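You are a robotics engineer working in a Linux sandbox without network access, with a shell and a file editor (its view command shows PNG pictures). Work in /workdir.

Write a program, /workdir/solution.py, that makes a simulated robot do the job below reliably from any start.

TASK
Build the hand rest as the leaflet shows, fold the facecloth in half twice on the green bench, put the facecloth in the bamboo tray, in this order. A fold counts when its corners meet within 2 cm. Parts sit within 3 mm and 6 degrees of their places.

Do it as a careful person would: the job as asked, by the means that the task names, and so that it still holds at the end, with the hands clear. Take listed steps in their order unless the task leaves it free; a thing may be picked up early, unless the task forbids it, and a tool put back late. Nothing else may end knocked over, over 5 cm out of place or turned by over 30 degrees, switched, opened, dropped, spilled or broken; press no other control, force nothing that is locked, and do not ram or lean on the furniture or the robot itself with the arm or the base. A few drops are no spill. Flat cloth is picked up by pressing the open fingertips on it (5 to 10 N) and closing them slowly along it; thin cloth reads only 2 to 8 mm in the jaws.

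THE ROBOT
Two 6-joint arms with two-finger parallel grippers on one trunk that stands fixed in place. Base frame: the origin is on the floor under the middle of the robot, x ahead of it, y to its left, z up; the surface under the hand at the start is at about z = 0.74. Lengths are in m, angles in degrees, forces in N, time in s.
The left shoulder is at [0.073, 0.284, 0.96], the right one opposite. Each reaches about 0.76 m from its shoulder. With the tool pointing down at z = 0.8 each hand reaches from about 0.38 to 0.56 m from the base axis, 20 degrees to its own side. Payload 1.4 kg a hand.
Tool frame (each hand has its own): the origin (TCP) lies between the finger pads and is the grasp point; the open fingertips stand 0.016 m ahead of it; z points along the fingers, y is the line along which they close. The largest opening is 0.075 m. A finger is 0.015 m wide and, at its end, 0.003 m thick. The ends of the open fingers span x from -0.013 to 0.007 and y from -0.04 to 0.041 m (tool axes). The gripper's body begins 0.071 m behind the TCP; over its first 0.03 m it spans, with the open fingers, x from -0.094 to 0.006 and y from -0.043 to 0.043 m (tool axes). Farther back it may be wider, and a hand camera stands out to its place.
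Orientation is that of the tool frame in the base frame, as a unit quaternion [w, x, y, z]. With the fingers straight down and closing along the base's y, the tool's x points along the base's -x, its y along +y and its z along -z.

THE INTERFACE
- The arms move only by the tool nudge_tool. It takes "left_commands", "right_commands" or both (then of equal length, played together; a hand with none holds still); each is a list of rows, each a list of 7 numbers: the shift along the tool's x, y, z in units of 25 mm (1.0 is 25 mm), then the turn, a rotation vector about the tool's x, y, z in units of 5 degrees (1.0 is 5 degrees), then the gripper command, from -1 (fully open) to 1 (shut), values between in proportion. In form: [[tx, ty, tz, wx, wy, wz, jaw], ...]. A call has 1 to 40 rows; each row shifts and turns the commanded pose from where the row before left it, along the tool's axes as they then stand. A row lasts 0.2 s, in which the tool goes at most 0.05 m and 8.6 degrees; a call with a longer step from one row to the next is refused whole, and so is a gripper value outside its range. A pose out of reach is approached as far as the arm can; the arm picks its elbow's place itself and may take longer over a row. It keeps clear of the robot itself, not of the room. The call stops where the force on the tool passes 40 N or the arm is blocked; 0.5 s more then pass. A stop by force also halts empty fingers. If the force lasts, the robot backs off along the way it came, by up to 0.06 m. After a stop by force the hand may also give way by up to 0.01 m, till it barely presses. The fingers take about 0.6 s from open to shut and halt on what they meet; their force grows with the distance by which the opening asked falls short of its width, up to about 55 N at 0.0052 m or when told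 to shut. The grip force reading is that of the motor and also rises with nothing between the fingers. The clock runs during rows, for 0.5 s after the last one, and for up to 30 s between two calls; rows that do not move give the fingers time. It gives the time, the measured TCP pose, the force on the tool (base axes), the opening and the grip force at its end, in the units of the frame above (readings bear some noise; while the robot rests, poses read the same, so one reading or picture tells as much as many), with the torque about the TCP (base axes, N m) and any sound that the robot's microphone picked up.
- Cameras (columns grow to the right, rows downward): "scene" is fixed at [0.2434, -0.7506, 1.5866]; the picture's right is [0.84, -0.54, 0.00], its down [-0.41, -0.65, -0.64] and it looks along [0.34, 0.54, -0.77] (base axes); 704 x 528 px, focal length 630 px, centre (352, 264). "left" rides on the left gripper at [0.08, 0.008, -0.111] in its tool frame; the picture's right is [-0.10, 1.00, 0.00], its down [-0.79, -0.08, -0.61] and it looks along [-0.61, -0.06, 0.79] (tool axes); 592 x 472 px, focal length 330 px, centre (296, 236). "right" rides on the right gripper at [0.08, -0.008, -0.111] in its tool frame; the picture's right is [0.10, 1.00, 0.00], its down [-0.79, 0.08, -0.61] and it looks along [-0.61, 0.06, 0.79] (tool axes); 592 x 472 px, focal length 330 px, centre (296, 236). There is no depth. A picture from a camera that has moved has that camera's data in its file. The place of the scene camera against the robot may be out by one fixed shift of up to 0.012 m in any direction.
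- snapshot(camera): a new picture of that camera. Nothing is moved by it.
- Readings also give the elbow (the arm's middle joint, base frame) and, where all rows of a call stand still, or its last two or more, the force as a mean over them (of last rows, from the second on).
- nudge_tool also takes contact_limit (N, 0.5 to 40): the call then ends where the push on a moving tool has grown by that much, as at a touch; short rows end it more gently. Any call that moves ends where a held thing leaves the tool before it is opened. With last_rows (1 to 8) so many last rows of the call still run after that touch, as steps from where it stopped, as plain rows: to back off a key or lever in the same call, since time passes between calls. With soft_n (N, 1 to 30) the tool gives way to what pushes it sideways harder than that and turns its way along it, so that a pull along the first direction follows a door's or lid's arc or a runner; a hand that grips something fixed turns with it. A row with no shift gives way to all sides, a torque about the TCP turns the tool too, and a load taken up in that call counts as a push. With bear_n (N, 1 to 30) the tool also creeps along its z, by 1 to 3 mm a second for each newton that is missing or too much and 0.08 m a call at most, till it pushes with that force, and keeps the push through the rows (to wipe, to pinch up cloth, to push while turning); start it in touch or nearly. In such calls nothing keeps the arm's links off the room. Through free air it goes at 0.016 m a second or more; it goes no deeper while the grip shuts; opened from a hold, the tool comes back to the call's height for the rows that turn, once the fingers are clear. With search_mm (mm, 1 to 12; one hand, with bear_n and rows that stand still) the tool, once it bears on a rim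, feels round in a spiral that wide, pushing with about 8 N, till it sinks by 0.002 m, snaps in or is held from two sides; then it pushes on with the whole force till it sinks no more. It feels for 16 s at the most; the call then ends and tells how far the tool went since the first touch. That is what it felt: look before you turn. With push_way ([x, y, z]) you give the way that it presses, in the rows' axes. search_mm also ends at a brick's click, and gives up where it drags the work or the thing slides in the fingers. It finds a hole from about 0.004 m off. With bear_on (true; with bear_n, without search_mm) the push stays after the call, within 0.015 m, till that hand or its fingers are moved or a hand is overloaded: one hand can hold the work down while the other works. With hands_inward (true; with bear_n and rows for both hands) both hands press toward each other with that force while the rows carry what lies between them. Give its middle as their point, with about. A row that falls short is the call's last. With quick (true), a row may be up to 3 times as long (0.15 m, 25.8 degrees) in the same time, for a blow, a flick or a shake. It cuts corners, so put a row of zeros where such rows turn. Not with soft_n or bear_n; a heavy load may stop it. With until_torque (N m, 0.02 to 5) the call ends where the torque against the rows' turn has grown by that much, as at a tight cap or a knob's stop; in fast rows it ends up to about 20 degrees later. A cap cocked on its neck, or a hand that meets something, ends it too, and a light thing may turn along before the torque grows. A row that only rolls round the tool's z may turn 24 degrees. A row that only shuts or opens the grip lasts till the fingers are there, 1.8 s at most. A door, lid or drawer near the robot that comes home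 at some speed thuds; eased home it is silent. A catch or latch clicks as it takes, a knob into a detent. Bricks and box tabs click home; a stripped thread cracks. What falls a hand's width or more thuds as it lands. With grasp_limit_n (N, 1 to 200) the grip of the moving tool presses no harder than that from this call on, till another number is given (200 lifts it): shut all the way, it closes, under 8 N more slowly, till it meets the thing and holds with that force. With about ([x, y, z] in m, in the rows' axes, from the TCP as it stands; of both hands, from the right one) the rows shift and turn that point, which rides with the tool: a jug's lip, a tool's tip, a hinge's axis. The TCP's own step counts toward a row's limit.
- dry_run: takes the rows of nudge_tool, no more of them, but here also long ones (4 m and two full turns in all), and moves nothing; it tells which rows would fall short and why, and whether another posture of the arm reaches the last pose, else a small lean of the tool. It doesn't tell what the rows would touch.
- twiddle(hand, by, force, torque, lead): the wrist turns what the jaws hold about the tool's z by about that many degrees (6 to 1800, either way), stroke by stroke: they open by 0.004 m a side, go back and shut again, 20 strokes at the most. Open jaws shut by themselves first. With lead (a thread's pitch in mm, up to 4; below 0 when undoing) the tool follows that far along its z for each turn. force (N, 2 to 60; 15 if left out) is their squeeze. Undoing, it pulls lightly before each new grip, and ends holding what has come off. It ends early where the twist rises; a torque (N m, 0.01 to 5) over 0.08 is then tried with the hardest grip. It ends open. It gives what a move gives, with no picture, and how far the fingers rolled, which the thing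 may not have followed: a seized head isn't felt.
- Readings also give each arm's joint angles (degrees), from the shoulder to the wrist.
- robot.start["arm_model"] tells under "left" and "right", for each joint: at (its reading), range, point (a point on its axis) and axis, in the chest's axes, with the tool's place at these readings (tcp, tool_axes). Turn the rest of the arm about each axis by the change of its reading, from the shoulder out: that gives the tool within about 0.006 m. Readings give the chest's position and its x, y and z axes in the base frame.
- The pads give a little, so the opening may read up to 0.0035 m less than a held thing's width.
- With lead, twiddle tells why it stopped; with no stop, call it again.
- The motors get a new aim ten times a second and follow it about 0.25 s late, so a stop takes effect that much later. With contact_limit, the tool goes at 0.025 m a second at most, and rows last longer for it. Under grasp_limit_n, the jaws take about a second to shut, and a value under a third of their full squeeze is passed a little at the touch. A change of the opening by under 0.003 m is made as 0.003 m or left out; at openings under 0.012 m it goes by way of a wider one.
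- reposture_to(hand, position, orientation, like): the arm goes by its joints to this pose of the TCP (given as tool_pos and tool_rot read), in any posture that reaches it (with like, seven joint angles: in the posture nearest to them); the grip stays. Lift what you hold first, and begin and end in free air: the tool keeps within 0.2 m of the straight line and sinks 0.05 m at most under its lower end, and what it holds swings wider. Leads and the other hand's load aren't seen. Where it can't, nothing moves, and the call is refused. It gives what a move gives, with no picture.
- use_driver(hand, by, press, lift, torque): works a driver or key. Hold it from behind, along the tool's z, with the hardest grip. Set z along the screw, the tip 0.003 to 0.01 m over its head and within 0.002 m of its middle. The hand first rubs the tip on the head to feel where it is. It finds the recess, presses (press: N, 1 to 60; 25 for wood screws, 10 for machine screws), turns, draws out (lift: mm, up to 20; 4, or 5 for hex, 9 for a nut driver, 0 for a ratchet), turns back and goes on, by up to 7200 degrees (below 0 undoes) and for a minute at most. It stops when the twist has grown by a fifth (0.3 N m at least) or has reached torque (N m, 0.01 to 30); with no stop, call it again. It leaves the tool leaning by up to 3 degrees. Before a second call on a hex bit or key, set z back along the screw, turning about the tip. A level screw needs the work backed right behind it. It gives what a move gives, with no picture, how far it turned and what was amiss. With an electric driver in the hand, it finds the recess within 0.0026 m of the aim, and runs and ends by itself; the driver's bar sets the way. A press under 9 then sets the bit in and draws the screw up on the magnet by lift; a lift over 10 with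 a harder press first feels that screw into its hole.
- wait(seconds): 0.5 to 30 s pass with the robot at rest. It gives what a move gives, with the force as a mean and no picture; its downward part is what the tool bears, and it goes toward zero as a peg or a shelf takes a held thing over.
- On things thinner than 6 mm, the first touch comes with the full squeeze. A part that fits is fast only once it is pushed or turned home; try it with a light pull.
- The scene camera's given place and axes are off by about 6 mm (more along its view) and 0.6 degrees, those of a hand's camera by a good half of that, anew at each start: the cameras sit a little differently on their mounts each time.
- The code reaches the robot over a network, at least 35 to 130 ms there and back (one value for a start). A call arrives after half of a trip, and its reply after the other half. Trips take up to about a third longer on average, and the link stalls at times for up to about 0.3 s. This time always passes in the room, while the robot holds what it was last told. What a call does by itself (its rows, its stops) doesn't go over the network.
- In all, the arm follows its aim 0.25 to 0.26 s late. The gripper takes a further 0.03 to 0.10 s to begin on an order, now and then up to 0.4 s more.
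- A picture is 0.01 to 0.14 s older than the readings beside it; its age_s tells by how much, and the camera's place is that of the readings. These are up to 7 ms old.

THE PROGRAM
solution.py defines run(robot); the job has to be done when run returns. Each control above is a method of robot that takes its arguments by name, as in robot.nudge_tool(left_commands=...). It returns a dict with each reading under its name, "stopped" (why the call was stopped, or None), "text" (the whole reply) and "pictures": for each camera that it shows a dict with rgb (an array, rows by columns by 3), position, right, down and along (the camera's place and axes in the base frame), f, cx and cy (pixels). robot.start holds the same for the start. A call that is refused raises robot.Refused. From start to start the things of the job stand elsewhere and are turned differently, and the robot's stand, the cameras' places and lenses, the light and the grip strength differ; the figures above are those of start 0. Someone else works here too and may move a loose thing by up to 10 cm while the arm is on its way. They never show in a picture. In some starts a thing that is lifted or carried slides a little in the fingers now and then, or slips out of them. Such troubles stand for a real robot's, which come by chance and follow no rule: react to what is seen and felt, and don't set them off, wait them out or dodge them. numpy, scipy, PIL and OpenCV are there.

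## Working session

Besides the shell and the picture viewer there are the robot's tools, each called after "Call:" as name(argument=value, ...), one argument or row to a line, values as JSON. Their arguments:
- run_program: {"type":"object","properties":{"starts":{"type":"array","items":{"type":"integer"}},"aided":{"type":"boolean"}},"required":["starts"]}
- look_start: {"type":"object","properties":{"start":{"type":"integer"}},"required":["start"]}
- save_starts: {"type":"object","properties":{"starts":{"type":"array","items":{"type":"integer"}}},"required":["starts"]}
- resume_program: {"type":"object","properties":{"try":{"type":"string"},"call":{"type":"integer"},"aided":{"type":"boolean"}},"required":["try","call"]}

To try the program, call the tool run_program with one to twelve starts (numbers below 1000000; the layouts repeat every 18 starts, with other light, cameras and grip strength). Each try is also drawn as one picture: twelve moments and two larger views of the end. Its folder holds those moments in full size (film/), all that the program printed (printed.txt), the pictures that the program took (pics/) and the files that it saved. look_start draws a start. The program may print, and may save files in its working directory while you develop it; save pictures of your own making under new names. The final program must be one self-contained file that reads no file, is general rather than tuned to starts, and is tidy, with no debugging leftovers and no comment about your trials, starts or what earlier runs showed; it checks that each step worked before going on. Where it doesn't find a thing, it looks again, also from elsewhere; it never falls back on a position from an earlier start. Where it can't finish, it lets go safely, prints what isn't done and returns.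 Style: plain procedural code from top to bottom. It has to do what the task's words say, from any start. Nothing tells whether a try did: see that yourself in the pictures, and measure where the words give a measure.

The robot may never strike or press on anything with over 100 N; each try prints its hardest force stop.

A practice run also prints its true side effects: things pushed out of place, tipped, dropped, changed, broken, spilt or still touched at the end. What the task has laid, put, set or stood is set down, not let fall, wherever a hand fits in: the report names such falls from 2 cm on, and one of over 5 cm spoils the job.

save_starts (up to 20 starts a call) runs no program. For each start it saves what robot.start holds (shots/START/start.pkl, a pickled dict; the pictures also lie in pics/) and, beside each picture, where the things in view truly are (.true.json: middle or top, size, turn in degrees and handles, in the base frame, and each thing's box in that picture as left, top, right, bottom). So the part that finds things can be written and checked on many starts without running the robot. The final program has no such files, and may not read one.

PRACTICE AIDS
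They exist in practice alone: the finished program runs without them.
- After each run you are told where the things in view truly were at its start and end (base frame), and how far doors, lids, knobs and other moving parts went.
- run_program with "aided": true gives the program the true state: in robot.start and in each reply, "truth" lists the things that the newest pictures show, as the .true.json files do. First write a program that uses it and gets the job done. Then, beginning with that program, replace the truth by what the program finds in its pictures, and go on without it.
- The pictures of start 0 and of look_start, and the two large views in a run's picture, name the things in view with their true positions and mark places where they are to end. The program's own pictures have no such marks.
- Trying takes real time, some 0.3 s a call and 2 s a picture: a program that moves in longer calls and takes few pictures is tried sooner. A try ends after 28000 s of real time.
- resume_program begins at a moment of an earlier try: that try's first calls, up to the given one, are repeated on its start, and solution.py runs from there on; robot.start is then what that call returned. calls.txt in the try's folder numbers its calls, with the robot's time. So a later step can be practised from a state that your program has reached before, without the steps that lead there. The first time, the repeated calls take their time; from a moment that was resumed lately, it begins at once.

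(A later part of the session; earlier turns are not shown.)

```bash
cd /workdir; wc -l src/*.py; cat build.sh; cat src/a_base.py
```

```text
   247 src/a_base.py
   217 src/b_edges.py
    51 src/c_things.py
   124 src/d_calib.py
   177 src/e_find.py
   145 src/f_reach.py
   336 src/g_build.py
   144 src/h_cloth.py
   470 src/i_handle.py
   220 src/i_then_fold.py
    58 src/j_stow.py
   122 src/k_job.py
   115 src/z_dev.py
  2426 total
#!/bin/bash
# usage: build.sh exp/file.py  -> solution.py = library + dev helpers + experiment
cd /workdir
cat src/[a-y]_*.py src/z_dev.py "$1" > solution.py && python3 -c "import ast;ast.parse(open('solution.py').read())"
python3 exp/undefined.py solution.py
import cv2
import numpy as np
from scipy import ndimage
from scipy.optimize import least_squares
from scipy.spatial.transform import Rotation
from scipy.stats import theilslopes

UP = np.array([0.0, 0.0, 1.0])
HANDS = ("left", "right")
MAX_OPENING = 0.075
TIP = 0.016
S = {}


class Unfinished(Exception):
    """A step that could not be brought about."""


# ---------------------------------------------------------------- geometry

def unit(v):
    v = np.asarray(v, float)
    return v / max(np.linalg.norm(v), 1e-12)


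def wrap(angle, period=360.0):
    return (angle + period / 2) % period - period / 2


def way(heading):
    return np.array([np.cos(np.radians(heading)), np.sin(np.radians(heading)), 0.0])


def heading_of(v):
    return float(np.degrees(np.arctan2(v[1], v[0])))


def turn(axis, degrees):
    return Rotation.from_rotvec(unit(axis) * np.radians(degrees)).as_matrix()


def ramp(value, zero, one):
    return np.clip((value - zero) / (one - zero), 0, 1)


def rotvec(R):
    return Rotation.from_matrix(R).as_rotvec()


def frame(R, p):
    T = np.eye(4)
    T[:3, :3] = R
    T[:3, 3] = p
    return T


def inverse(T):
    return frame(T[:3, :3].T, -T[:3, :3].T @ T[:3, 3])


def apply(T, points):
    return np.asarray(points, float) @ T[:3, :3].T + T[:3, 3]


def shifted(T, v):
    return frame(T[:3, :3], T[:3, 3] + v)


def nudge(x):
    """The pose for a shift and a rotation vector."""
    return frame(Rotation.from_rotvec(x[3:]).as_matrix(), x[:3])


def offset(A, B):
    """The shift and rotation vector, in A's axes, that lead to B."""
    D = inverse(A) @ B
    return np.concatenate([D[:3, 3], rotvec(D[:3, :3])])


def spread(*sizes):
    """Covariance of a pose from its three shifts (m) and three turns (degrees)."""
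    return np.diag((np.concatenate([sizes[:3], np.radians(sizes[3:])]) + 1e-7) ** 2)


def blend(A, B, s):
    R = A[:3, :3] @ Rotation.from_rotvec(s * rotvec(A[:3, :3].T @ B[:3, :3])).as_matrix()
    return frame(R, (1 - s) * A[:3, 3] + s * B[:3, 3])


def down_pose(p, heading, pitch=0.0, roll=0.0):
    """Fingers down, camera looking along heading; pitch swings the tips that way, roll to its left."""
    ahead, left = way(heading), way(heading + 90)
    R = np.column_stack([-ahead, left, -UP])
    return frame(turn(ahead, roll) @ turn(left, -pitch) @ R, p)


# ---------------------------------------------------------------- arm model

def read_arm_model(start):
    chest = frame(np.array(start["chest axes"]).T, start["chest position"])
    S["arm"] = {}
    for hand in HANDS:
        model = start["arm_model"][hand]
        P, A, at = apply(chest, model["point"]), np.array(model["axis"]), model["at"]
        wrist = P[5] + A[5] * np.dot(P[6] - P[5], A[5])
        upper, fore = P[3] - P[1], P[4] - P[3]
        bend = np.degrees(np.arccos(np.dot(unit(upper), unit(fore))))
        S["arm"][hand] = dict(
            base=np.array([P[0][0], P[0][1], P[1][2]]), offset=np.linalg.norm((P[1] - P[0])[:2]),
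            links=[np.linalg.norm(v) for v in (upper, fore, wrist - P[4])],
            wrist=np.array(model["tool_axes"]) @ (wrist - apply(chest, model["tcp"])),
            kink=at[3] - bend, range=np.array(model["range"])[[0, 1, 3, 4, 5, 6]], sign=A[0][2])


def joints(hand, T):
    """Joint angles for a tool pose and the length by which the arm could still stretch."""
    arm = S["arm"][hand]
    l1, l2, l3 = arm["links"]
    z = T[:3, 2]
    w = apply(T, arm["wrist"]) - arm["base"]
    azimuth = heading_of(w)
    out, side = way(azimuth), way(azimuth + 90)
    slope = np.arctan2(z @ out, z[2]) % (2 * np.pi)
    r = w @ out - arm["offset"] - l3 * np.sin(slope)
    h = w[2] - l3 * np.cos(slope)
    d = np.hypot(r, h)
    bend = np.arccos(np.clip((d * d - l1 * l1 - l2 * l2) / (2 * l1 * l2), -1, 1))
    q2 = np.degrees(np.arctan2(r, h) - np.arctan2(l2 * np.sin(bend), l1 + l2 * np.cos(bend)))
    q3 = np.degrees(bend) + arm["kink"]
    q5 = 90 - np.degrees(np.arcsin(np.clip(z @ side, -1, 1))) * arm["sign"]
    y0 = unit(side - z * (z @ side))
    q6 = np.degrees(np.arctan2(np.cross(y0, T[:3, 1]) @ z, y0 @ T[:3, 1])) * arm["sign"]
    return np.array([azimuth * arm["sign"], q2, q3, np.degrees(slope) - q2 - q3, q5, q6]), l1 + l2 - d


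def tool_at(hand, q):
    """The tool pose for these joint angles."""
    arm = S["arm"][hand]
    out, side = way(q[0] * arm["sign"]), way(q[0] * arm["sign"] + 90)
    slopes = np.radians([q[1], q[1] + q[2] - arm["kink"], q[1] + q[2] + q[3]])
    links = np.outer(np.sin(slopes), out) + np.outer(np.cos(slopes), UP)
    swing = np.radians(90 - q[4]) * arm["sign"]
    z = np.cos(swing) * links[2] + np.sin(swing) * side
    y = turn(z, q[5] * arm["sign"]) @ unit(side - z * (z @ side))
    R = np.column_stack([np.cross(y, z), y, z])
    return frame(R, arm["base"] + arm["offset"] * out + arm["links"] @ links - R @ arm["wrist"])


def joint_axes(hand, T):
    """A point on each joint's axis and its direction, with the tool at T."""
    arm = S["arm"][hand]
    l1, l2, l3 = arm["links"]
    q = joints(hand, T)[0]
    out, side = way(q[0] * arm["sign"]), way(q[0] * arm["sign"] + 90)
    link = lambda angle: np.sin(np.radians(angle)) * out + np.cos(np.radians(angle)) * UP
    shoulder, wrist = arm["base"] + arm["offset"] * out, apply(T, arm["wrist"])
    last = link(q[1] + q[2] + q[3])
    points = [arm["base"], shoulder, shoulder + l1 * link(q[1]), wrist - l3 * last, wrist, wrist]
    return np.array(points), np.array([UP, side, side, side, np.cross(side, last), T[:3, 2]])


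def bent(hand, T, angles):
    """The tool's pose once the joints have turned on by these angles (radians)."""
    points, axes = joint_axes(hand, T)
    for point, R in zip(points[::-1], Rotation.from_rotvec(axes * angles[:, None]).as_matrix()[::-1]):
        T = frame(R, point - R @ point) @ T
    return T


# ---------------------------------------------------------------- moving

def take(reply):
    S["now"] = reply
    return reply


def pose(hand):
    w, x, y, z = S["now"][hand + "_tool_rot"]
    return frame(Rotation.from_quat([x, y, z, w]).as_matrix(), S["now"][hand + "_tool_pos"])


def opening(hand):
    return S["now"][hand + "_opening"]


def jaw_value(width):
    return float(np.clip(1 - 2 * width / MAX_OPENING, -1, 1))


def row(A, B, width):
    D = inverse(A) @ B
    return [*map(float, D[:3, 3] / 0.025), *map(float, np.degrees(rotvec(D[:3, :3])) / 5), jaw_value(width)]


def play(paths, widths=None, **options):
    """Run each hand through its list of commanded poses, one a row."""
    rows = {}
    for hand, path in paths.items():
        asked = np.broadcast_to((widths or {}).get(hand, S["jaw"][hand]), len(path))
        rows[hand] = [row(A, B, w) for A, B, w in zip([S["aim"][hand]] + list(path), path, asked)]
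        S["jaw"][hand] = float(asked[-1])
    count = len(next(iter(rows.values())))
    for i in range(0, count, 40):
        reply = take(S["robot"].nudge_tool(**{h + "_commands": r[i:i + 40] for h, r in rows.items()}, **options))
        reply["short"] = "out of reach" in reply["text"]
        if reply["stopped"] or reply["short"]:
            log_cut(reply)  #dev
            break
    for hand, path in paths.items():
        S["aim"][hand] = pose(hand) if reply["stopped"] or reply["short"] or options.get("bear_n") else path[-1]
    return reply


def route(legs, speed, spin=30.0):
    """For each hand, poses along straight legs through its goals, in step with each other and eased at both ends."""
    knots = {hand: [S["aim"][hand]] + list(goals) for hand, goals in legs.items()}
    times = np.max([[max(np.linalg.norm(B[:3, 3] - A[:3, 3]) / speed, np.degrees(np.linalg.norm(offset(A, B)[3:])) / spin, 1e-6)
                     for A, B in zip(poses, poses[1:])] for poses in knots.values()], axis=0)
    ends = np.concatenate([[0], np.cumsum(times)])
    n = int(np.ceil(ends[-1] / 0.2)) + 2
    steps = np.minimum(np.minimum(np.arange(n) + 1, n - np.arange(n)), 2.0) ** 1.3
    stages = np.interp(np.cumsum(steps) / steps.sum() * ends[-1], ends, np.arange(len(ends)) - 1e-9)
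    return {hand: [blend(poses[int(s)], poses[int(s) + 1], s % 1) for s in stages] for hand, poses in knots.items()}


def sweep(hand, A, B):
    """Poses from A to B with the joints turning evenly."""
    a, b = joints(hand, A)[0], joints(hand, B)[0]
    return [tool_at(hand, a + s * (b - a)) for s in np.linspace(0, 1, int(np.abs(b - a).max() / 8) + 3)[1:-1]] + [B]


def move(hand, *goals, speed=0.18, width=None, **options):
    return play(route({hand: goals}, speed), None if width is None else {hand: width}, **options)


def set_jaws(hand, width, rows=1, **options):
    widths = np.linspace(S["jaw"][hand], width, rows + 1)[1:]
    return play({hand: [S["aim"][hand]] * rows}, {hand: widths}, **options)


def begin(robot):
    S.clear()
    S["robot"] = robot
    take(robot.start)
    read_arm_model(robot.start)
    S["aim"] = {hand: pose(hand) for hand in HANDS}
    S["jaw"] = {hand: MAX_OPENING for hand in HANDS}
```

```bash
cd /workdir; cat src/h_cloth.py
```

```text
# ---------------------------------------------------------------- seeing the cloth and the free bench

CLOTH_Z = BENCH_Z + 0.004
MAP_LOW, MAP_HIGH, MAP_STEP = np.array([-0.05, -0.55]), np.array([0.95, 0.95]), 0.0025
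UNSEEN, OTHER, GREEN, PINK = range(4)


def colours(view):
    """Each pixel's class: the bench's green, the cloth's pink or something else."""
    red, yellow, _ = np.moveaxis(tints(view["smooth"]), -1, 0)
    green = (red < -0.05) & (yellow - red > 0.21)
    pink = (red > 0.14) & (red - 1.6 * yellow > 0.14)
    classes = np.select([pink, green], [PINK, GREEN], OTHER).astype(np.uint8)
    paint_boxes(classes, view, part_boxes(), OTHER)
    return classes * view["free"]


def chart(view, z=CLOTH_Z):
    """The picture's classes laid out on the bench."""
    _, pixels, seen = top_view(view, z, MAP_LOW, MAP_HIGH, MAP_STEP)
    return sample(colours(view), pixels, nearest=True) * seen


def cells(points):
    """The chart's column and row for places on the bench."""
    return ((np.asarray(points)[..., :2] - MAP_LOW) / MAP_STEP)[..., ::-1]


def places(columns_rows, z=CLOTH_Z):
    xy = MAP_LOW + MAP_STEP * np.asarray(columns_rows, float)[..., ::-1]
    return np.concatenate([xy, np.full_like(xy[..., :1], z)], -1)


def disc(radius):
    return cv2.getStructuringElement(cv2.MORPH_ELLIPSE, (2 * int(round(radius / MAP_STEP)) + 1,) * 2)


def cloth_in(classes):
    """The cloth in a chart: its cells, outline, area and middle, and the places where it runs out of sight."""
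    pink = cv2.morphologyEx((classes == PINK).astype(np.uint8), cv2.MORPH_CLOSE, disc(0.0025))
    contours = cv2.findContours(pink, cv2.RETR_EXTERNAL, cv2.CHAIN_APPROX_NONE)[0]
    contour = max(contours, key=cv2.contourArea, default=None)
    if contour is None or cv2.contourArea(contour) * MAP_STEP ** 2 < 0.003:
        return None
    mask = cv2.drawContours(np.zeros_like(pink), [contour], 0, 1, -1)
    outline = places(contour[:, 0])
    hidden = sample(cv2.dilate((classes == UNSEEN).astype(np.uint8), disc(0.005)), contour[:, 0], nearest=True) > 0
    return dict(mask=mask, outline=outline, area=mask.sum() * MAP_STEP ** 2, hidden=outline[hidden], plain=~hidden,
                middle=places(np.argwhere(mask).mean(0)[::-1]))


def lookout(hand, target, avoid=None):
    """A high pose from which the camera sees the bench round target as steeply and as freely as may be."""
    base, options = S["arm"][hand]["base"], []
    for swing in range(-90, 91, 30):
        for pitch in range(-30, 31, 10):
            for roll in range(-30, 31, 10):
                R = down_pose([0, 0, 0], heading_of(target - base) + swing, pitch, roll)
                ray = apply(R @ S["mount"][hand], unit([0, -0.27, 1])) - (R @ S["mount"][hand])[:3, 3]
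                for distance in (0.55, 0.48):
                    T = shifted(R, target - distance * ray - (R @ S["mount"][hand])[:3, 3])
                    cost = np.degrees(np.arccos(-ray[2])) + 150 * (0.55 - distance) + 0.05 * abs(swing)
                    cost += 20 * max(0, 6 - slack(hand, T)) + 500 * max(0, 0.2 - T[0, 3])
                    if avoid is not None:
                        cost += max(0, 60 - np.degrees(np.linalg.norm(offset(avoid, T)[3:])))
                    options.append((cost, T))
    return min(options, key=lambda option: option[0])[1]


def meet_tray(hand):
    """Calibrate the second hand on the tray, as far as it gets a good view of it."""
    for T in (vantage(hand, tray()[:3, 3], 0.40), lookout(hand, tray()[:3, 3]), vantage(hand, tray()[:3, 3], 0.46, 25)):
        travel(hand, T, width=MAX_OPENING, speed=0.25)
        view = look(hand)
        fit = see_tray(view, part_boxes(), need=0.8, tries=80)
        log('meet', hand, round(fit['share'], 2), fit['count'])  #dev
        note_bench(chart(view))
        if fit["good"]:
            return note_bamboo(view)


def nearest_hand(p):
    return min(HANDS, key=lambda hand: np.linalg.norm(p - S["arm"][hand]["base"]))


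def survey(target=None):
    """Look from above, and elsewhere if need be, till the whole cloth is seen; gives the cloth."""
    spots = [np.array([x, y, CLOTH_Z]) for x, y in ((0.45, 0.2), (0.3, 0.55), (0.45, -0.15), (0.6, 0.45), (0.3, -0.5))]
    classes, T, cloth, hand = None, None, None, None
    for _ in range(7):
        if target is None:
            guess = cloth_in(chart(view_of(S["robot"].snapshot(camera="scene")["pictures"]["scene"]))) if len(spots) == 5 else None
            spots = [guess["middle"]] * bool(guess) + spots if guess else spots
            target, classes = spots.pop(0), None
        if classes is None and (hand is None or hand != nearest_hand(target)):
            hand = nearest_hand(target)
            park(other(hand))
        T = lookout(hand, target, T)
        travel(hand, T, width=MAX_OPENING, speed=0.25)
        view = look(hand)
        see_tray(view, part_boxes(), need=0.8)
        new = chart(view)
        note_bench(new)
        cloth = cloth_in(new)
        classes = new if classes is None or (cloth and not len(cloth["hidden"])) else np.where(classes == UNSEEN, new, classes)
        cloth = cloth_in(classes)
        log('  survey', hand, cloth and (round(float(cloth['area']), 4), len(cloth['hidden']), cloth['middle'][:2]))  #dev
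        if cloth and len(cloth["hidden"]) < 4:
            break
        target = cloth and (cloth["middle"] + cloth["hidden"].mean(0)) / 2
    if not cloth:
        raise Unfinished("the facecloth was not found")
    S["cloth"] = cloth
    return cloth


def note_bench(classes):
    """Add a chart to what is known of the bench, and find what stands on it besides the tray."""
    S["bench"] = np.maximum(S["bench"], np.minimum(classes, GREEN))
    free = cv2.morphologyEx((S["bench"] == GREEN).astype(np.uint8), cv2.MORPH_CLOSE, disc(0.008))
    S["free"] = cv2.morphologyEx(free, cv2.MORPH_OPEN, disc(0.012))
    rest = np.zeros_like(free)
    if S["free"].any():
        cv2.fillConvexPoly(rest, cv2.convexHull(cv2.findNonZero(S["free"])), 1)
    S["free"] = cv2.morphologyEx(S["free"] | rest & (S["bench"] == UNSEEN), cv2.MORPH_CLOSE, disc(0.008))
    corners = apply(tray(), ring(np.add(TRAY_SIZE[:2], 0.09), 0.02, 0)[0])
    cv2.fillConvexPoly(rest, np.round(cells(corners)).astype(np.int32), 0)
    rest[:int(cells([0.3, 0])[1])] = 0
    rest = cv2.morphologyEx(rest * (S["bench"] == OTHER) * (1 - free), cv2.MORPH_OPEN, disc(0.015))
    S["distance"] = cv2.distanceTransform(1 - rest, cv2.DIST_L2, 3) * MAP_STEP


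def border(cloth, F, heading, first, last):
    """The straight border of the cloth toward a heading in the frame F, between two places along it:
    how far out it passes F's origin and by how many degrees it is turned; None if too little of it is seen."""
    outline = apply(inverse(F @ frame(turn(UP, heading), 0)), cloth["outline"])
    slices = [np.flatnonzero(np.abs(outline[:, 1] - y) < 0.002) for y in np.arange(first, last, 0.005)]
    edge = np.array([outline[k] for k in (ks[outline[ks, 0].argmax()] for ks in slices if len(ks)) if cloth["plain"][k]])
    if len(edge) < 6:
        return None
    slope, out = theilslopes(edge[:, 0], edge[:, 1], method="joint")[:2]
    return out, -np.degrees(np.arctan(slope))
```

```bash
cd /workdir; cat src/i_handle.py
```

```text
# ---------------------------------------------------------------- handling the cloth

SIDE = 0.298
STIFFNESS = np.array([80.0, 80.0, 80.0, 10.0, 10.0, 10.0])
QUARTERS = np.array([[-1, -1, 0], [1, -1, 0], [1, 1, 0], [-1, 1, 0]]) / 2
INSET = 0.022
# For one, two and four layers: the fingers' opening, the inner one's depth beyond the usual, the tool's tilt,
# the share of the opening by which the hand goes inward while it closes, and the least opening that shows a hold.
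GRIPS = {1: dict(width=0.04, deeper=0.0, tilt=3, draw=0.3, least=0.001, above=0.0),
         2: dict(width=0.046, deeper=0.006, tilt=12, draw=0.45, least=0.0029, above=0.0),
         4: dict(width=0.06, deeper=0.016, tilt=17, draw=0.45, least=0.0055, above=0.0)}
# For the top layer alone.
SKIMS = (dict(width=0.04, deeper=0.008, tilt=0, draw=0.3, least=0.001), dict(width=0.036, deeper=0.03, tilt=0, draw=0.0, least=0.001))
# How far on and how high a corner goes while the cloth that hangs from it is laid out.
TRAIL = ((-0.02, 0.385), (0.05, 0.35), (0.11, 0.305), (0.19, 0.225), (0.26, 0.135), (0.35, 0.02))
SIDES = dict(left=(1, 3), right=(-1, 0))


def tips(T):
    return apply(T, [0, 0, TIP])


def leaning(hand, p, heading, pitch=0.0, roll=0.0):
    """The fingertips at p, the tool leaning outward as little as the arm needs."""
    outward = heading_of(p - S["arm"][hand]["base"])
    upright = down_pose(p, outward + np.clip(wrap(heading - outward), -105, 105), pitch, roll)[:3, :3]
    best = (-np.inf, None)
    for lean in [*range(0, 61, 2), *range(-2, -21, -2)]:
        R = turn(way(outward - 90), lean) @ upright
        T = frame(R, p - TIP * R[:, 2])
        best = min(best, (slack(hand, T), T), key=lambda option: -option[0])
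        if best[0] >= 6:
            break
    return best[1]


def bother(hand, p, *attitude):
    """Cost of having the fingertips at p: a tool that has to lean (at the bench it may not), little reach or little room left."""
    T = leaning(hand, p, *attitude) if p[2] > BENCH_Z else down_pose(p, *attitude) @ frame(np.eye(3), -TIP * UP)
    lean = np.degrees(np.linalg.norm(offset(T, down_pose(p, *attitude))[3:]))
    lacks = 0.035 - gap_to(apply(T, OPEN_GRIPPER), *rest_box()), 0.014 - room_for(shifted(T, 0.017 * UP), 0.046)
    return lean ** 2 / 30 + 10 * max(0, 6 + 2 * (p[2] <= BENCH_Z) - slack(hand, T)) + 3000 * np.maximum(lacks, 0).sum()


def strain(hand, points):
    """How awkward it is for a hand to have its fingertips at these places."""
    r, z = np.linalg.norm((np.asarray(points) - S["arm"][hand]["base"])[..., :2], axis=-1), np.asarray(points)[..., 2] - BENCH_Z
    lean = np.maximum(r - 0.47 + 2 * z * z, 0) * 215 * (1 - z)
    return lean ** 2 / 30 + 3000 * np.maximum(0.26 - r, 0) + 3000 * np.maximum(0.23 - np.asarray(points)[..., 0], 0)


def beyond(points, T, size):
    """How far these places lie outside the footprint of a box."""
    return (np.abs(apply(inverse(T), points)[..., :2]) - np.array(size[:2]) / 2).max(-1)


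def crowding(points):
    """Cost of cloth at these places (the last but one axis) for lying off the free bench or near other things."""
    at = cells(points)
    inside = sample(cv2.distanceTransform(S["free"], cv2.DIST_L2, 3) * MAP_STEP, at, nearest=True)
    lacks = [0.025 - inside, 0.035 - sample(S["distance"], at), 0.035 - beyond(points, tray(), TRAY_SIZE),
             0.08 - beyond(points, seat_pose(BRIDGE), SIZE["bridge"])]
    return 5000 * np.maximum(lacks, 0).max(-1).sum(0) + 60 * (inside == 0).sum(-1)


def squares():
    """Corners of many places for the spread cloth (near right, far right, far left, near left) and the cost of each."""
    xs, ys, yaws = (a.ravel() for a in np.meshgrid(np.arange(0.3, 0.56, 0.01), np.arange(-0.2, 0.5, 0.01), np.arange(-45, 6, 5)))
    turns = Rotation.from_rotvec(np.outer(np.radians(yaws), UP)).as_matrix()
    corners = np.einsum("nij,kj->nki", turns, SIDE * QUARTERS) + np.column_stack([xs, ys, 0 * xs + CLOTH_Z])[:, None]
    cost = crowding(np.concatenate([corners + s * (np.roll(corners, 1, 1) - corners) for s in (0, 0.25, 0.5, 0.75)], 1))
    cost += 2000 * np.maximum(0.26 - corners[:, :, 0], 0).sum(1) + 2 * strain("right", corners[:, 0]) + 2 * np.maximum(yaws, 0)
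    return corners, cost + strain("right", corners[:, :2]).sum(1) + strain("left", corners[:, 2:]).sum(1)


def four_corners(cloth):
    """The outline's outermost points along the two crossed lines on which it is longest, counterclockwise."""
    reach = cloth["outline"] @ np.array([way(heading) for heading in range(0, 360, 2)]).T
    first = reach.max(0).reshape(4, -1).sum(0).argmax()
    return cloth["outline"][reach.argmax(0)[first::45]]


def room_for(T, width):
    """How far the gripper at T keeps from the bench and all that stands on it."""
    at = apply(T, gripper_points(width))
    return min(clearance(at, obstacles()), (sample(S["distance"], cells(at)) + 0.2 * (at[:, 2] - BENCH_Z)).min() - 0.025)


def plan_pinch(hand, corner, inward, swing, leeway=10, grip=GRIPS[1], beside=None, toward=None):
    """Cost and pose of the best way to set one fingertip on the cloth's corner and the other, lower one outside it on the bench.
    swing: degrees between the way inward and that of the closing; beside: the other hand's pose; toward: a side for the tool to face."""
    spot = corner + (0.026 + 0.005 * abs(swing) / 45) * inward + grip["deeper"] * way(heading_of(inward) + swing)
    tilt, plans = np.radians(grip["tilt"]), []
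    for off in (d for d in range(-leeway, leeway + 1, 10) if abs(swing + d) < 56):
        closing = heading_of(inward) + swing + off
        p = np.array([*spot[:2], BENCH_Z + grip["above"]]) + grip["width"] / 2 * (np.sin(tilt) * UP - np.cos(tilt) * way(closing))
        for heading in (closing + 90, closing - 90):
            for pitch in range(-25, 41, 5) if toward is None or way(heading) @ toward > 0 else ():
                R = turn(way(closing - 90), grip["tilt"]) @ down_pose(p, heading, pitch)[:3, :3]
                T = frame(R, p - TIP * R[:, 2])
                reach = min(slack(hand, T), slack(hand, shifted(T, 0.06 * UP)) + 3)
                plans.append((off * off / 60 + abs(pitch) + 15 * max(0, 8 - reach) + 0.03 * abs(joints(hand, T)[0][5]), T))
    best = (np.inf, None)
    for cost, T in sorted(plans, key=lambda plan: plan[0]):
        if cost < best[0]:
            room = room_for(shifted(T, 0.017 * UP), grip["width"] + 0.01)
            if beside is not None:
                room = min(room, *[apart({hand: shifted(T, lift * UP), other(hand): beside}) + 0.002 for lift in (0, 0.03, 0.07)])
            best = min(best, (cost + 1e4 * max(0, 0.012 - room), T), key=lambda plan: plan[0])
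    return best


def apart(poses):
    """The gap between the two arms."""
    clouds = []
    for hand, T in poses.items():
        links, axes = joint_axes(hand, T)
        parts = ((apply(T, gripper_points(0.045)), 0.01), (walk(links[2:5], 0.03)[0], 0.05), (walk(links[1:3], 0.03)[0], 0.07),
                 (links[4] - np.outer([0.025, 0.05], axes[4]), 0.06))
        clouds.append(np.vstack([np.column_stack([points, np.full(len(points), radius)]) for points, radius in parts]))
    a, b = clouds
    return (np.linalg.norm(a[:, None, :3] - b[:, :3], axis=2) - a[:, None, 3] - b[:, 3]).min()


def hover(hand, T):
    """Go above a pinch and look."""
    above = leaning(hand, tips(T) + 0.07 * UP, heading_of(-T[:3, 0]))
    travel(hand, shifted(T, 0.07 * UP) if slack(hand, shifted(T, 0.07 * UP)) > 0 else above, width=MAX_OPENING, speed=0.25)
    return look(hand)


def outermost(view, p, inward, reach=0.05, margin=0.0):
    """The cloth's outermost point near p in this picture; None if the cloth does not end there, or within margin of what is hidden."""
    cloth = cloth_in(chart(view))
    if not cloth:
        return None
    off = cloth["outline"] - p
    best = cloth["outline"][(off @ inward + 0.25 * np.linalg.norm(off, axis=1) + 9 * (np.linalg.norm(off, axis=1) > reach)).argmin()]
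    cut_off = (np.linalg.norm(cloth["hidden"] - best, axis=1) < margin).any()
    return best if np.linalg.norm(best - p) < reach - 0.005 and not cut_off else None


def pressing(hand, force):
    """The command under which the soft arm presses this much harder with its fingertips, without sliding."""
    points, axes = joint_axes(hand, pose(hand))
    torques = (np.cross(tips(pose(hand)) - points, -force * UP) * axes).sum(1)
    return bent(hand, S["aim"][hand], torques / STIFFNESS)


def push(hand):
    return S["now"][hand + "_contact_force"][2]


def touch(hand, T):
    """Come down on T till the fingertips bear lightly; gives the command under which they would just not, or None if they do not get there."""
    for height in (0.025, 0.012, 0.010):
        if height > 0.01 or np.linalg.norm((tips(here(hand)) - tips(T))[:2]) > 0.002:
            correct(hand, shifted(T, height * UP))
    if np.linalg.norm(tips(here(hand)) - tips(T)) > 0.03:
        return None
    free, sag = push(hand), inverse(pose(hand)) @ S["aim"][hand]
    for step in ((tips(here(hand)) - tips(T))[2] + 0.002, 0.005, 0.005, 0.006, 0.006, 0.006):
        before = pose(hand)[2, 3]
        move(hand, shifted(S["aim"][hand], -step * UP), speed=0.04)
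        if push(hand) > max(free, 0) + 1.5 and before - pose(hand)[2, 3] < step - 0.0025:
            break
    return pose(hand) @ sag


def pinch(hand, T, inward, grip, force):
    """Press the open fingertips on the cloth, close them slowly and lift a little; True if the cloth is held.
    Meanwhile the hand goes inward and sinks, so that the outer finger slides along the bench."""
    closing, width = T[:3, 1] * np.sign(T[:3, 1] @ inward), grip["width"]
    slide = width * (grip["draw"] * closing * [1, 1, 0] - 0.3 * closing[2] * UP)
    S["jaw"][hand] = width
    unloaded = touch(hand, T)
    if unloaded is None:
        return False
    log('  touched', hand, mm(tips(here(hand)) - tips(T)), round(push(hand), 1))  #dev
    light, touched, lacking = S["aim"][hand], pose(hand), force - push(hand)
    if lacking > 0:
        move(hand, pressing(hand, max(lacking, 1.5)), speed=0.04)
    elif lacking < -2:
        light = blend(unloaded, light, force / push(hand))
        move(hand, light, speed=0.04)
    stages = np.linspace(0, 1, 8)[1:]
    play({hand: [shifted(S["aim"][hand], s * slide) for s in stages]}, {hand: width * (1 - stages)})
    set_jaws(hand, 0.0)
    log('  shut', hand, mm(tips(here(hand)) - tips(T)), S['now'][hand + '_contact_force'], opening(hand))  #dev
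    if opening(hand) < 0.003 and grip["tilt"] < 7 and not grip["above"]:
        feel_bench(hand, BENCH_Z + 0.001)
    eased = shifted(light, pose(hand)[:3, 3] - touched[:3, 3])
    move(hand, eased, shifted(eased, 0.01 * UP), speed=0.05)
    return opening(hand) > grip["least"]


def holds_cloth(hand):
    return opening(hand) > 0.001


def glide(legs, speed, widths=None):
    """Move the hands through their commanded poses, pushed aside or up wherever a gripper would come near the hand rest."""
    paths, (B, size) = route(legs, speed), rest_box()
    for hand, path in paths.items():
        clouds = [apply(true_pose(hand, T), gripper_points(0.05)) for T in path]
        tip = apply(inverse(B), tips(path[np.argmin([gap_to(cloud, B, size) for cloud in clouds])]))
        aside = B[:3, :3] @ unit((tip - np.clip(tip, -np.array(size) / 2, np.array(size) / 2)) * [1, 1, 0])
        needs, away = min((([next((d for d in np.arange(0, 0.15, 0.003) if gap_to(cloud + d * v, B, size) > 0.014), 0.15) for cloud in clouds], v)
                           for v in (aside, UP)), key=lambda option: max(option[0]))
        if max(needs): log('  STEERED', hand, mm([max(needs), needs[-1]]), away.round(1))  #dev
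        rows = np.arange(len(path))
        shifts = np.minimum((needs - 0.008 * np.abs(rows - rows[:, None])).max(1), 0.008 * (rows + 1))
        paths[hand] = [shifted(T, d * away) for T, d in zip(path, shifts)]
    return play(paths, widths and {hand: np.linspace(*widths[hand], len(path)) for hand, path in paths.items()})


def let_go(hands, onward=(0, 0, 0), sweep_by=0.015, width=0.04):
    """Open the fingers and lift them off the cloth; onward: the way in which the held edge is to fall."""
    if not hands:
        return
    aims = {hand: true_pose(hand, S["aim"][hand]) for hand in hands}
    aside = {hand: T[:3, 1] * np.sign(T[:3, 1] @ onward) for hand, T in aims.items()}

    def moved(hand, more=0.0):
        shift = width / 2 * aside[hand] * [1, 1, np.sign(aside[hand][2])] + more
        return reading_for(hand, within_reach(hand, shifted(aims[hand], shift)))
    glide({hand: [moved(hand)] for hand in hands}, 0.04, {hand: np.maximum([0.012, width], S["jaw"][hand]) for hand in hands})
    cshow('opened')  #dev
    glide({hand: [moved(hand, sweep_by * np.array(onward) + z * UP) for z in (0.02, 0.065)] for hand in hands}, 0.07)
    for hand in hands:
        rise(hand, aims[hand][2, 3] + 0.04 - here(hand)[2, 3])


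def make_room(poses):
    """The commands for these poses, with two tools tilted away from each other about their fingertips as far as the arms need."""
    commands = {hand: reading_for(hand, T) for hand, T in poses.items()}
    for tilt in range(3, 25, 3):
        if len(poses) < 2 or apart(commands) > 0.006:
            break
        for hand, T in poses.items():
            R = turn(np.cross(UP, tips(poses["left"]) - tips(poses["right"])), SIDES[hand][0] * tilt)
            tilted = frame(R, tips(T) - R @ tips(T)) @ T
            if slack(hand, tilted) > 2:
                commands[hand] = reading_for(hand, tilted)
    if tilt > 3: log('  room', tilt - 3, round(1000 * apart(commands)))  #dev
    return commands


def carry(paths, speed=0.1):
    """Take the fingertips of each hand through its places, each with the tool's attitude; True if all went well."""
    stages = [make_room({hand: leaning(hand, *stop) for hand, stop in zip(paths, stops)}) for stops in zip(*paths.values())]
    reply = glide({hand: [stage[hand] for stage in stages] for hand in paths}, speed)
    arrived = all(np.linalg.norm(tips(here(hand)) - path[-1][0]) < 0.04 for hand, path in paths.items())
    return arrived and not reply["stopped"] and all(map(holds_cloth, paths))


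def set_down(hands):
    """Lower what is held to the bench where the hands are, and let it go."""
    for _ in range(2):
        places = {hand: tips(here(hand)) for hand in hands}
        if any(holds_cloth(hand) and p[2] > CLOTH_Z + 0.03 for hand, p in places.items()):
            carry({hand: [([max(p[0], 0.26), p[1], CLOTH_Z + 0.02], facing(hand))] for hand, p in places.items()})
    let_go(hands)


def facing(hand):
    """The heading of a hand's tool, were it stood upright."""
    R = here(hand)[:3, :3]
    return heading_of(-Rotation.align_vectors([-UP], [R[:, 2]])[0].as_matrix() @ R[:, 0])


def target_for(corners, inertia=1500):
    """The square to spread the cloth on, as a place for each of its corners; inertia weighs the way there."""
    places, cost = squares()
    ways = np.array([((places - np.roll(corners, -k, 0)) ** 2).sum((1, 2)) for k in range(4)])
    total = cost + inertia * ways.min(0)
    for _ in range(12):
        best = total.argmin()
        if plan_pair(places[best])[0] < 50:
            break
        total += 15 * (np.linalg.norm(places - places[best], axis=2).max(1) < 0.035)
    log('target', places[best].mean(0)[:2], 'cost', round(cost[best]), 'of', round(cost.min()))  #dev
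    return np.roll(places[best], ways[:, best].argmin(), 0)


def seize(hand, corner, inward, swings, leeway=10, grip=GRIPS[1], beside=None, toward=None):
    """Find a corner of the cloth from above and pinch it, trying each swing in turn.
    Gives by how much this hand saw it off the given place, or None if it holds nothing."""
    off = np.zeros(3)
    for swing, (force, steeper) in zip(swings, ((7, 0), (9, 3), (9, -2))):
        tried = dict(grip, tilt=grip["tilt"] + steeper)

        def plan():
            return plan_pinch(hand, corner + off, inward, swing, leeway, tried, None if beside is None else shifted(beside, off), toward)
        cost, T = plan()
        seen = outermost(hover(hand, T), corner + off, inward) if cost < 200 else None
        log('  seize', hand, round(cost), None if seen is None else mm(seen - corner)[:2])  #dev
        if seen is None:
            break
        T, off = shifted(T, seen - corner - off), seen - corner
        if room_for(shifted(T, 0.017 * UP), grip["width"]) < 0.008 or slack(hand, T) < 3:
            cost, T = plan()
            log('  replanned', round(cost))  #dev
        if cost < 130:
            if pinch(hand, T, way(heading_of(inward) + swing), tried, force):
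                return off
            let_go([hand], -inward, 0.0)
    return None


def stroke(hand, start, end):
    """Fingertip places and headings along a straight stroke over the bench."""
    points = [(start + s * (end - start)) * [1, 1, 0] + (BENCH_Z + 0.003) * UP for s in np.linspace(0, 1, 5)]
    return [(p, heading_of(p - S["arm"][hand]["base"])) for p in points]


def pull(hand, start, end):
    """Set the shut fingertips on the cloth and slide it along the bench."""
    park(other(hand))
    poses = [leaning(hand, *stop) for stop in stroke(hand, start, end)]
    travel(hand, leaning(hand, start + 0.07 * UP, heading_of(-poses[0][:3, 0])), width=0.0, speed=0.25)
    if touch(hand, poses[0]) is not None:
        press = (S["aim"][hand] - reading_for(hand, poses[0]))[2, 3] - 0.002
        glide({hand: [shifted(reading_for(hand, T), press * UP) for T in poses]}, 0.07)
        log('  pulled', hand, mm(press * UP)[2], mm(tips(here(hand)) - end), S['now'][hand + '_contact_force'])  #dev
    rise(hand, 0.05)


def axes_of(corners):
    """The directions ahead and to the left along the sides of a four-cornered piece."""
    ahead, left = corners[1] + corners[2] - corners[0] - corners[3], corners[2] + corners[3] - corners[0] - corners[1]
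    ahead = unit(unit(ahead) + np.cross(unit(left), UP))
    return ahead, np.cross(UP, ahead)


def in_order(corners, ahead=-20):
    """The corners as near right, far right, far left and near left."""
    return max((np.roll(corners, k, 0) for k in range(4)), key=lambda c: axes_of(c)[0] @ way(ahead))


def plan_pair(corners):
    """Cost of pinching the two near corners from the front, and the right hand's pose for it."""
    ahead, left = axes_of(corners)
    guess = leaning("right", corners[0] + INSET * left, heading_of(left), 20)
    first, T = plan_pinch("left", corners[3], unit(ahead - left), 45, beside=guess, toward=left)
    second, T = plan_pinch("right", corners[0], unit(ahead + left), -45, beside=T)
    log('pair', round(first), round(second), 'yaw', round(heading_of(ahead)))  #dev
    return first + second, T


def seize_pair(corners, swings, beside, **options):
    """Pinch both near corners; gives by how much each hand saw its own off its place, or None with both hands empty.
    beside: where the second hand is going to be; options: how each hand is to pinch, in the order of the hands."""
    ahead, left = axes_of(corners)
    offs = {}
    park(list(options)[1])
    for hand in options:
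        side, near = SIDES[hand]
        off = seize(hand, corners[near], unit(ahead - side * left), side * np.array(swings), beside=beside, **options[hand])
        if off is None:
            return let_go(list(offs), -ahead, 0.0)
        offs[hand], beside = off, shifted(here(hand), -off)
    return offs


def hang_and_lay(corners, square):
    """Lift the cloth by its near corners till it hangs free, and lay it out on the square."""
    offs = seize_pair(corners, (45, 0, -45), plan_pair(corners)[1], left={}, right={})
    if not offs:
        return
    ahead, left = axes_of(square)
    width = min(np.linalg.norm(corners[0] - corners[3]) + 0.01, SIDE) - 2 * INSET - 0.004
    rise, lay = {}, {}
    for hand, (side, _) in SIDES.items():
        start, heading = tips(here(hand)), facing(hand)
        middle = square.mean(0) + side * width / 2 * left + offs[hand] / 2
        turned = wrap(heading_of(left * np.sign(here(hand)[:3, 1] @ (ahead - side * left))) + 180 - heading)
        pitch = -10 * side * np.sign(way(heading + turned) @ left)
        top = middle - 0.185 * ahead + 0.305 * UP
        rise[hand] = [(start + (top - start) * [s ** 2, s ** 2, s], heading + s * turned, pitch) for s in np.linspace(0, 1, 7)[1:]]
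        lay[hand] = [(middle + s * ahead + z * UP, heading + turned, pitch)
                     for s, z in ((-0.165, 0.28), (-0.115, 0.255), (-0.07, 0.225), (-0.01, 0.165), (0.045, 0.105), (0.1, 0.045), (0.135, 0.008))]
        log('  turn', hand, round(heading), round(turned))  #dev
    if carry(rise, 0.12) or any(map(holds_cloth, HANDS)) and tips(here("left"))[2] > CLOTH_Z + 0.15:
        if carry(lay, 0.1):
            return let_go(HANDS, ahead)
    set_down(HANDS)


def is_flat(cloth, corners):
    sides = np.linalg.norm(corners - np.roll(corners, 1, 0), axis=1)
    diagonals = np.linalg.norm(corners[:2] - corners[2:], axis=1) / np.sqrt(2)
    size = np.sqrt(cloth["area"])
    log('shape', (sides * 1000).round(), (diagonals * 1000).round(), 'area', round(size * 1000))  #dev
    return size > SIDE - 0.014 and sides.min() > size - 0.018 and diagonals.min() > size - 0.014


def spread_out(cloth):
    """One step toward a flat cloth; gives the place where it then lies, or None if it is ready to be folded."""
    corners = in_order(four_corners(cloth))
    flat, handy = is_flat(cloth, corners), plan_pair(corners)[0] < 80
    if handy and flat and strain("right", corners[1]) + strain("left", corners[2]) < 50:
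        return None
    S["pulls"] += 1
    if handy and np.linalg.norm(corners[0] - corners[3]) > min(0.21, 0.27 - 0.02 * S["pulls"]):
        S["pulls"] = 0
        square = in_order(target_for(corners, 0))
        hang_and_lay(corners, square)
        return square.mean(0)
    goals, plans = target_for(corners), []
    for corner, goal, weight in zip(corners, goals, (1, 0.3, 0.3, 1)):
        inward = unit(cloth["middle"] - corner)
        need = weight * ((corner - goal) @ inward + 0.5 * np.linalg.norm(goal - corner))
        start = spot_on(cloth, corner)
        for hand in HANDS:
            cost = sum(bother(hand, *stop) for stop in stroke(hand, start, start + goal - corner)[::2])
            plans.append((cost / 8000 - need + 0.01 * (hand != nearest_hand(cloth["middle"])), hand, start, start + goal - corner))
    log('pull', [round(1000 * p[0]) for p in plans], *[np.round(x[:2], 2) for x in min(plans, key=lambda plan: plan[0])[2:]])  #dev
    pull(*min(plans, key=lambda plan: plan[0])[1:])
    return (cloth["middle"] + goals.mean(0)) / 2


def spot_on(cloth, corner):
    """The place nearest to a corner that lies well on the cloth."""
    spots = places(np.argwhere(cv2.erode(cloth["mask"], disc(0.018)))[:, ::-1])
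    return spots[np.linalg.norm(spots - corner, axis=1).argmin()] if len(spots) else cloth["middle"]


def peel(hand, cloth, corner, layers):
    """Pinch only the top layer at a corner of the folded cloth; True if something is held."""
    S["skims"] += 1
    grip = dict(SKIMS[S["skims"] % 2], above=0.005 * layers)
    park(other(hand))
    held = seize(hand, corner, unit(cloth["middle"] - corner), (0, 0, 0), 40, grip) is not None
    log('PEEL', hand, layers, S["skims"] % 2, held, opening(hand)); cshow('peeled')  #dev
    return held


def shake_out(hand, cloth, corner, layers):
    """Hang the cloth by the top layer of a corner, so that it falls open, and lay it out; gives where it then lies."""
    if not peel(hand, cloth, corner, layers):
        return cloth["middle"]
    square = in_order(target_for(four_corners(cloth), 0))
    start, near = tips(here(hand)), square[SIDES[hand][1]]
    onward = unit(square.mean(0) - near)
    path = [start + [0, 0, 0.1], (start + near) / 2 + 0.3 * UP, near + 0.4 * UP] + [near + s * onward + z * UP for s, z in TRAIL]
    carry({hand: [(p, facing(hand)) for p in path[:3]]}, 0.14)
    log('  hanging', opening(hand)); cshow('hang')  #dev
    if carry({hand: [(p, facing(hand)) for p in path[3:]]}, 0.12):
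        let_go([hand], onward)
    else:
        set_down([hand])
    return square.mean(0)


def turn_back(cloth, corner):
    """Open the strip again by taking the top layer's near corner to the left; gives where the cloth then lies."""
    if not peel("left", cloth, corner, 2):
        return cloth["middle"]
    square, start = in_order(target_for(four_corners(cloth), 0)), tips(here("left"))
    onward = unit((square[3] - corner) * [1, 1, 0])
    path = [start + s * onward + z * UP for s, z in ((0.01, 0.04), (0.07, 0.11), (0.15, 0.13), (0.22, 0.09), (0.28, 0.005))]
    if carry({"left": [(p, facing("left")) for p in path]}, 0.1):
        log('  turned', opening('left'))  #dev
        let_go(["left"], onward)
    else:
        set_down(["left"])
    return square.mean(0)
```

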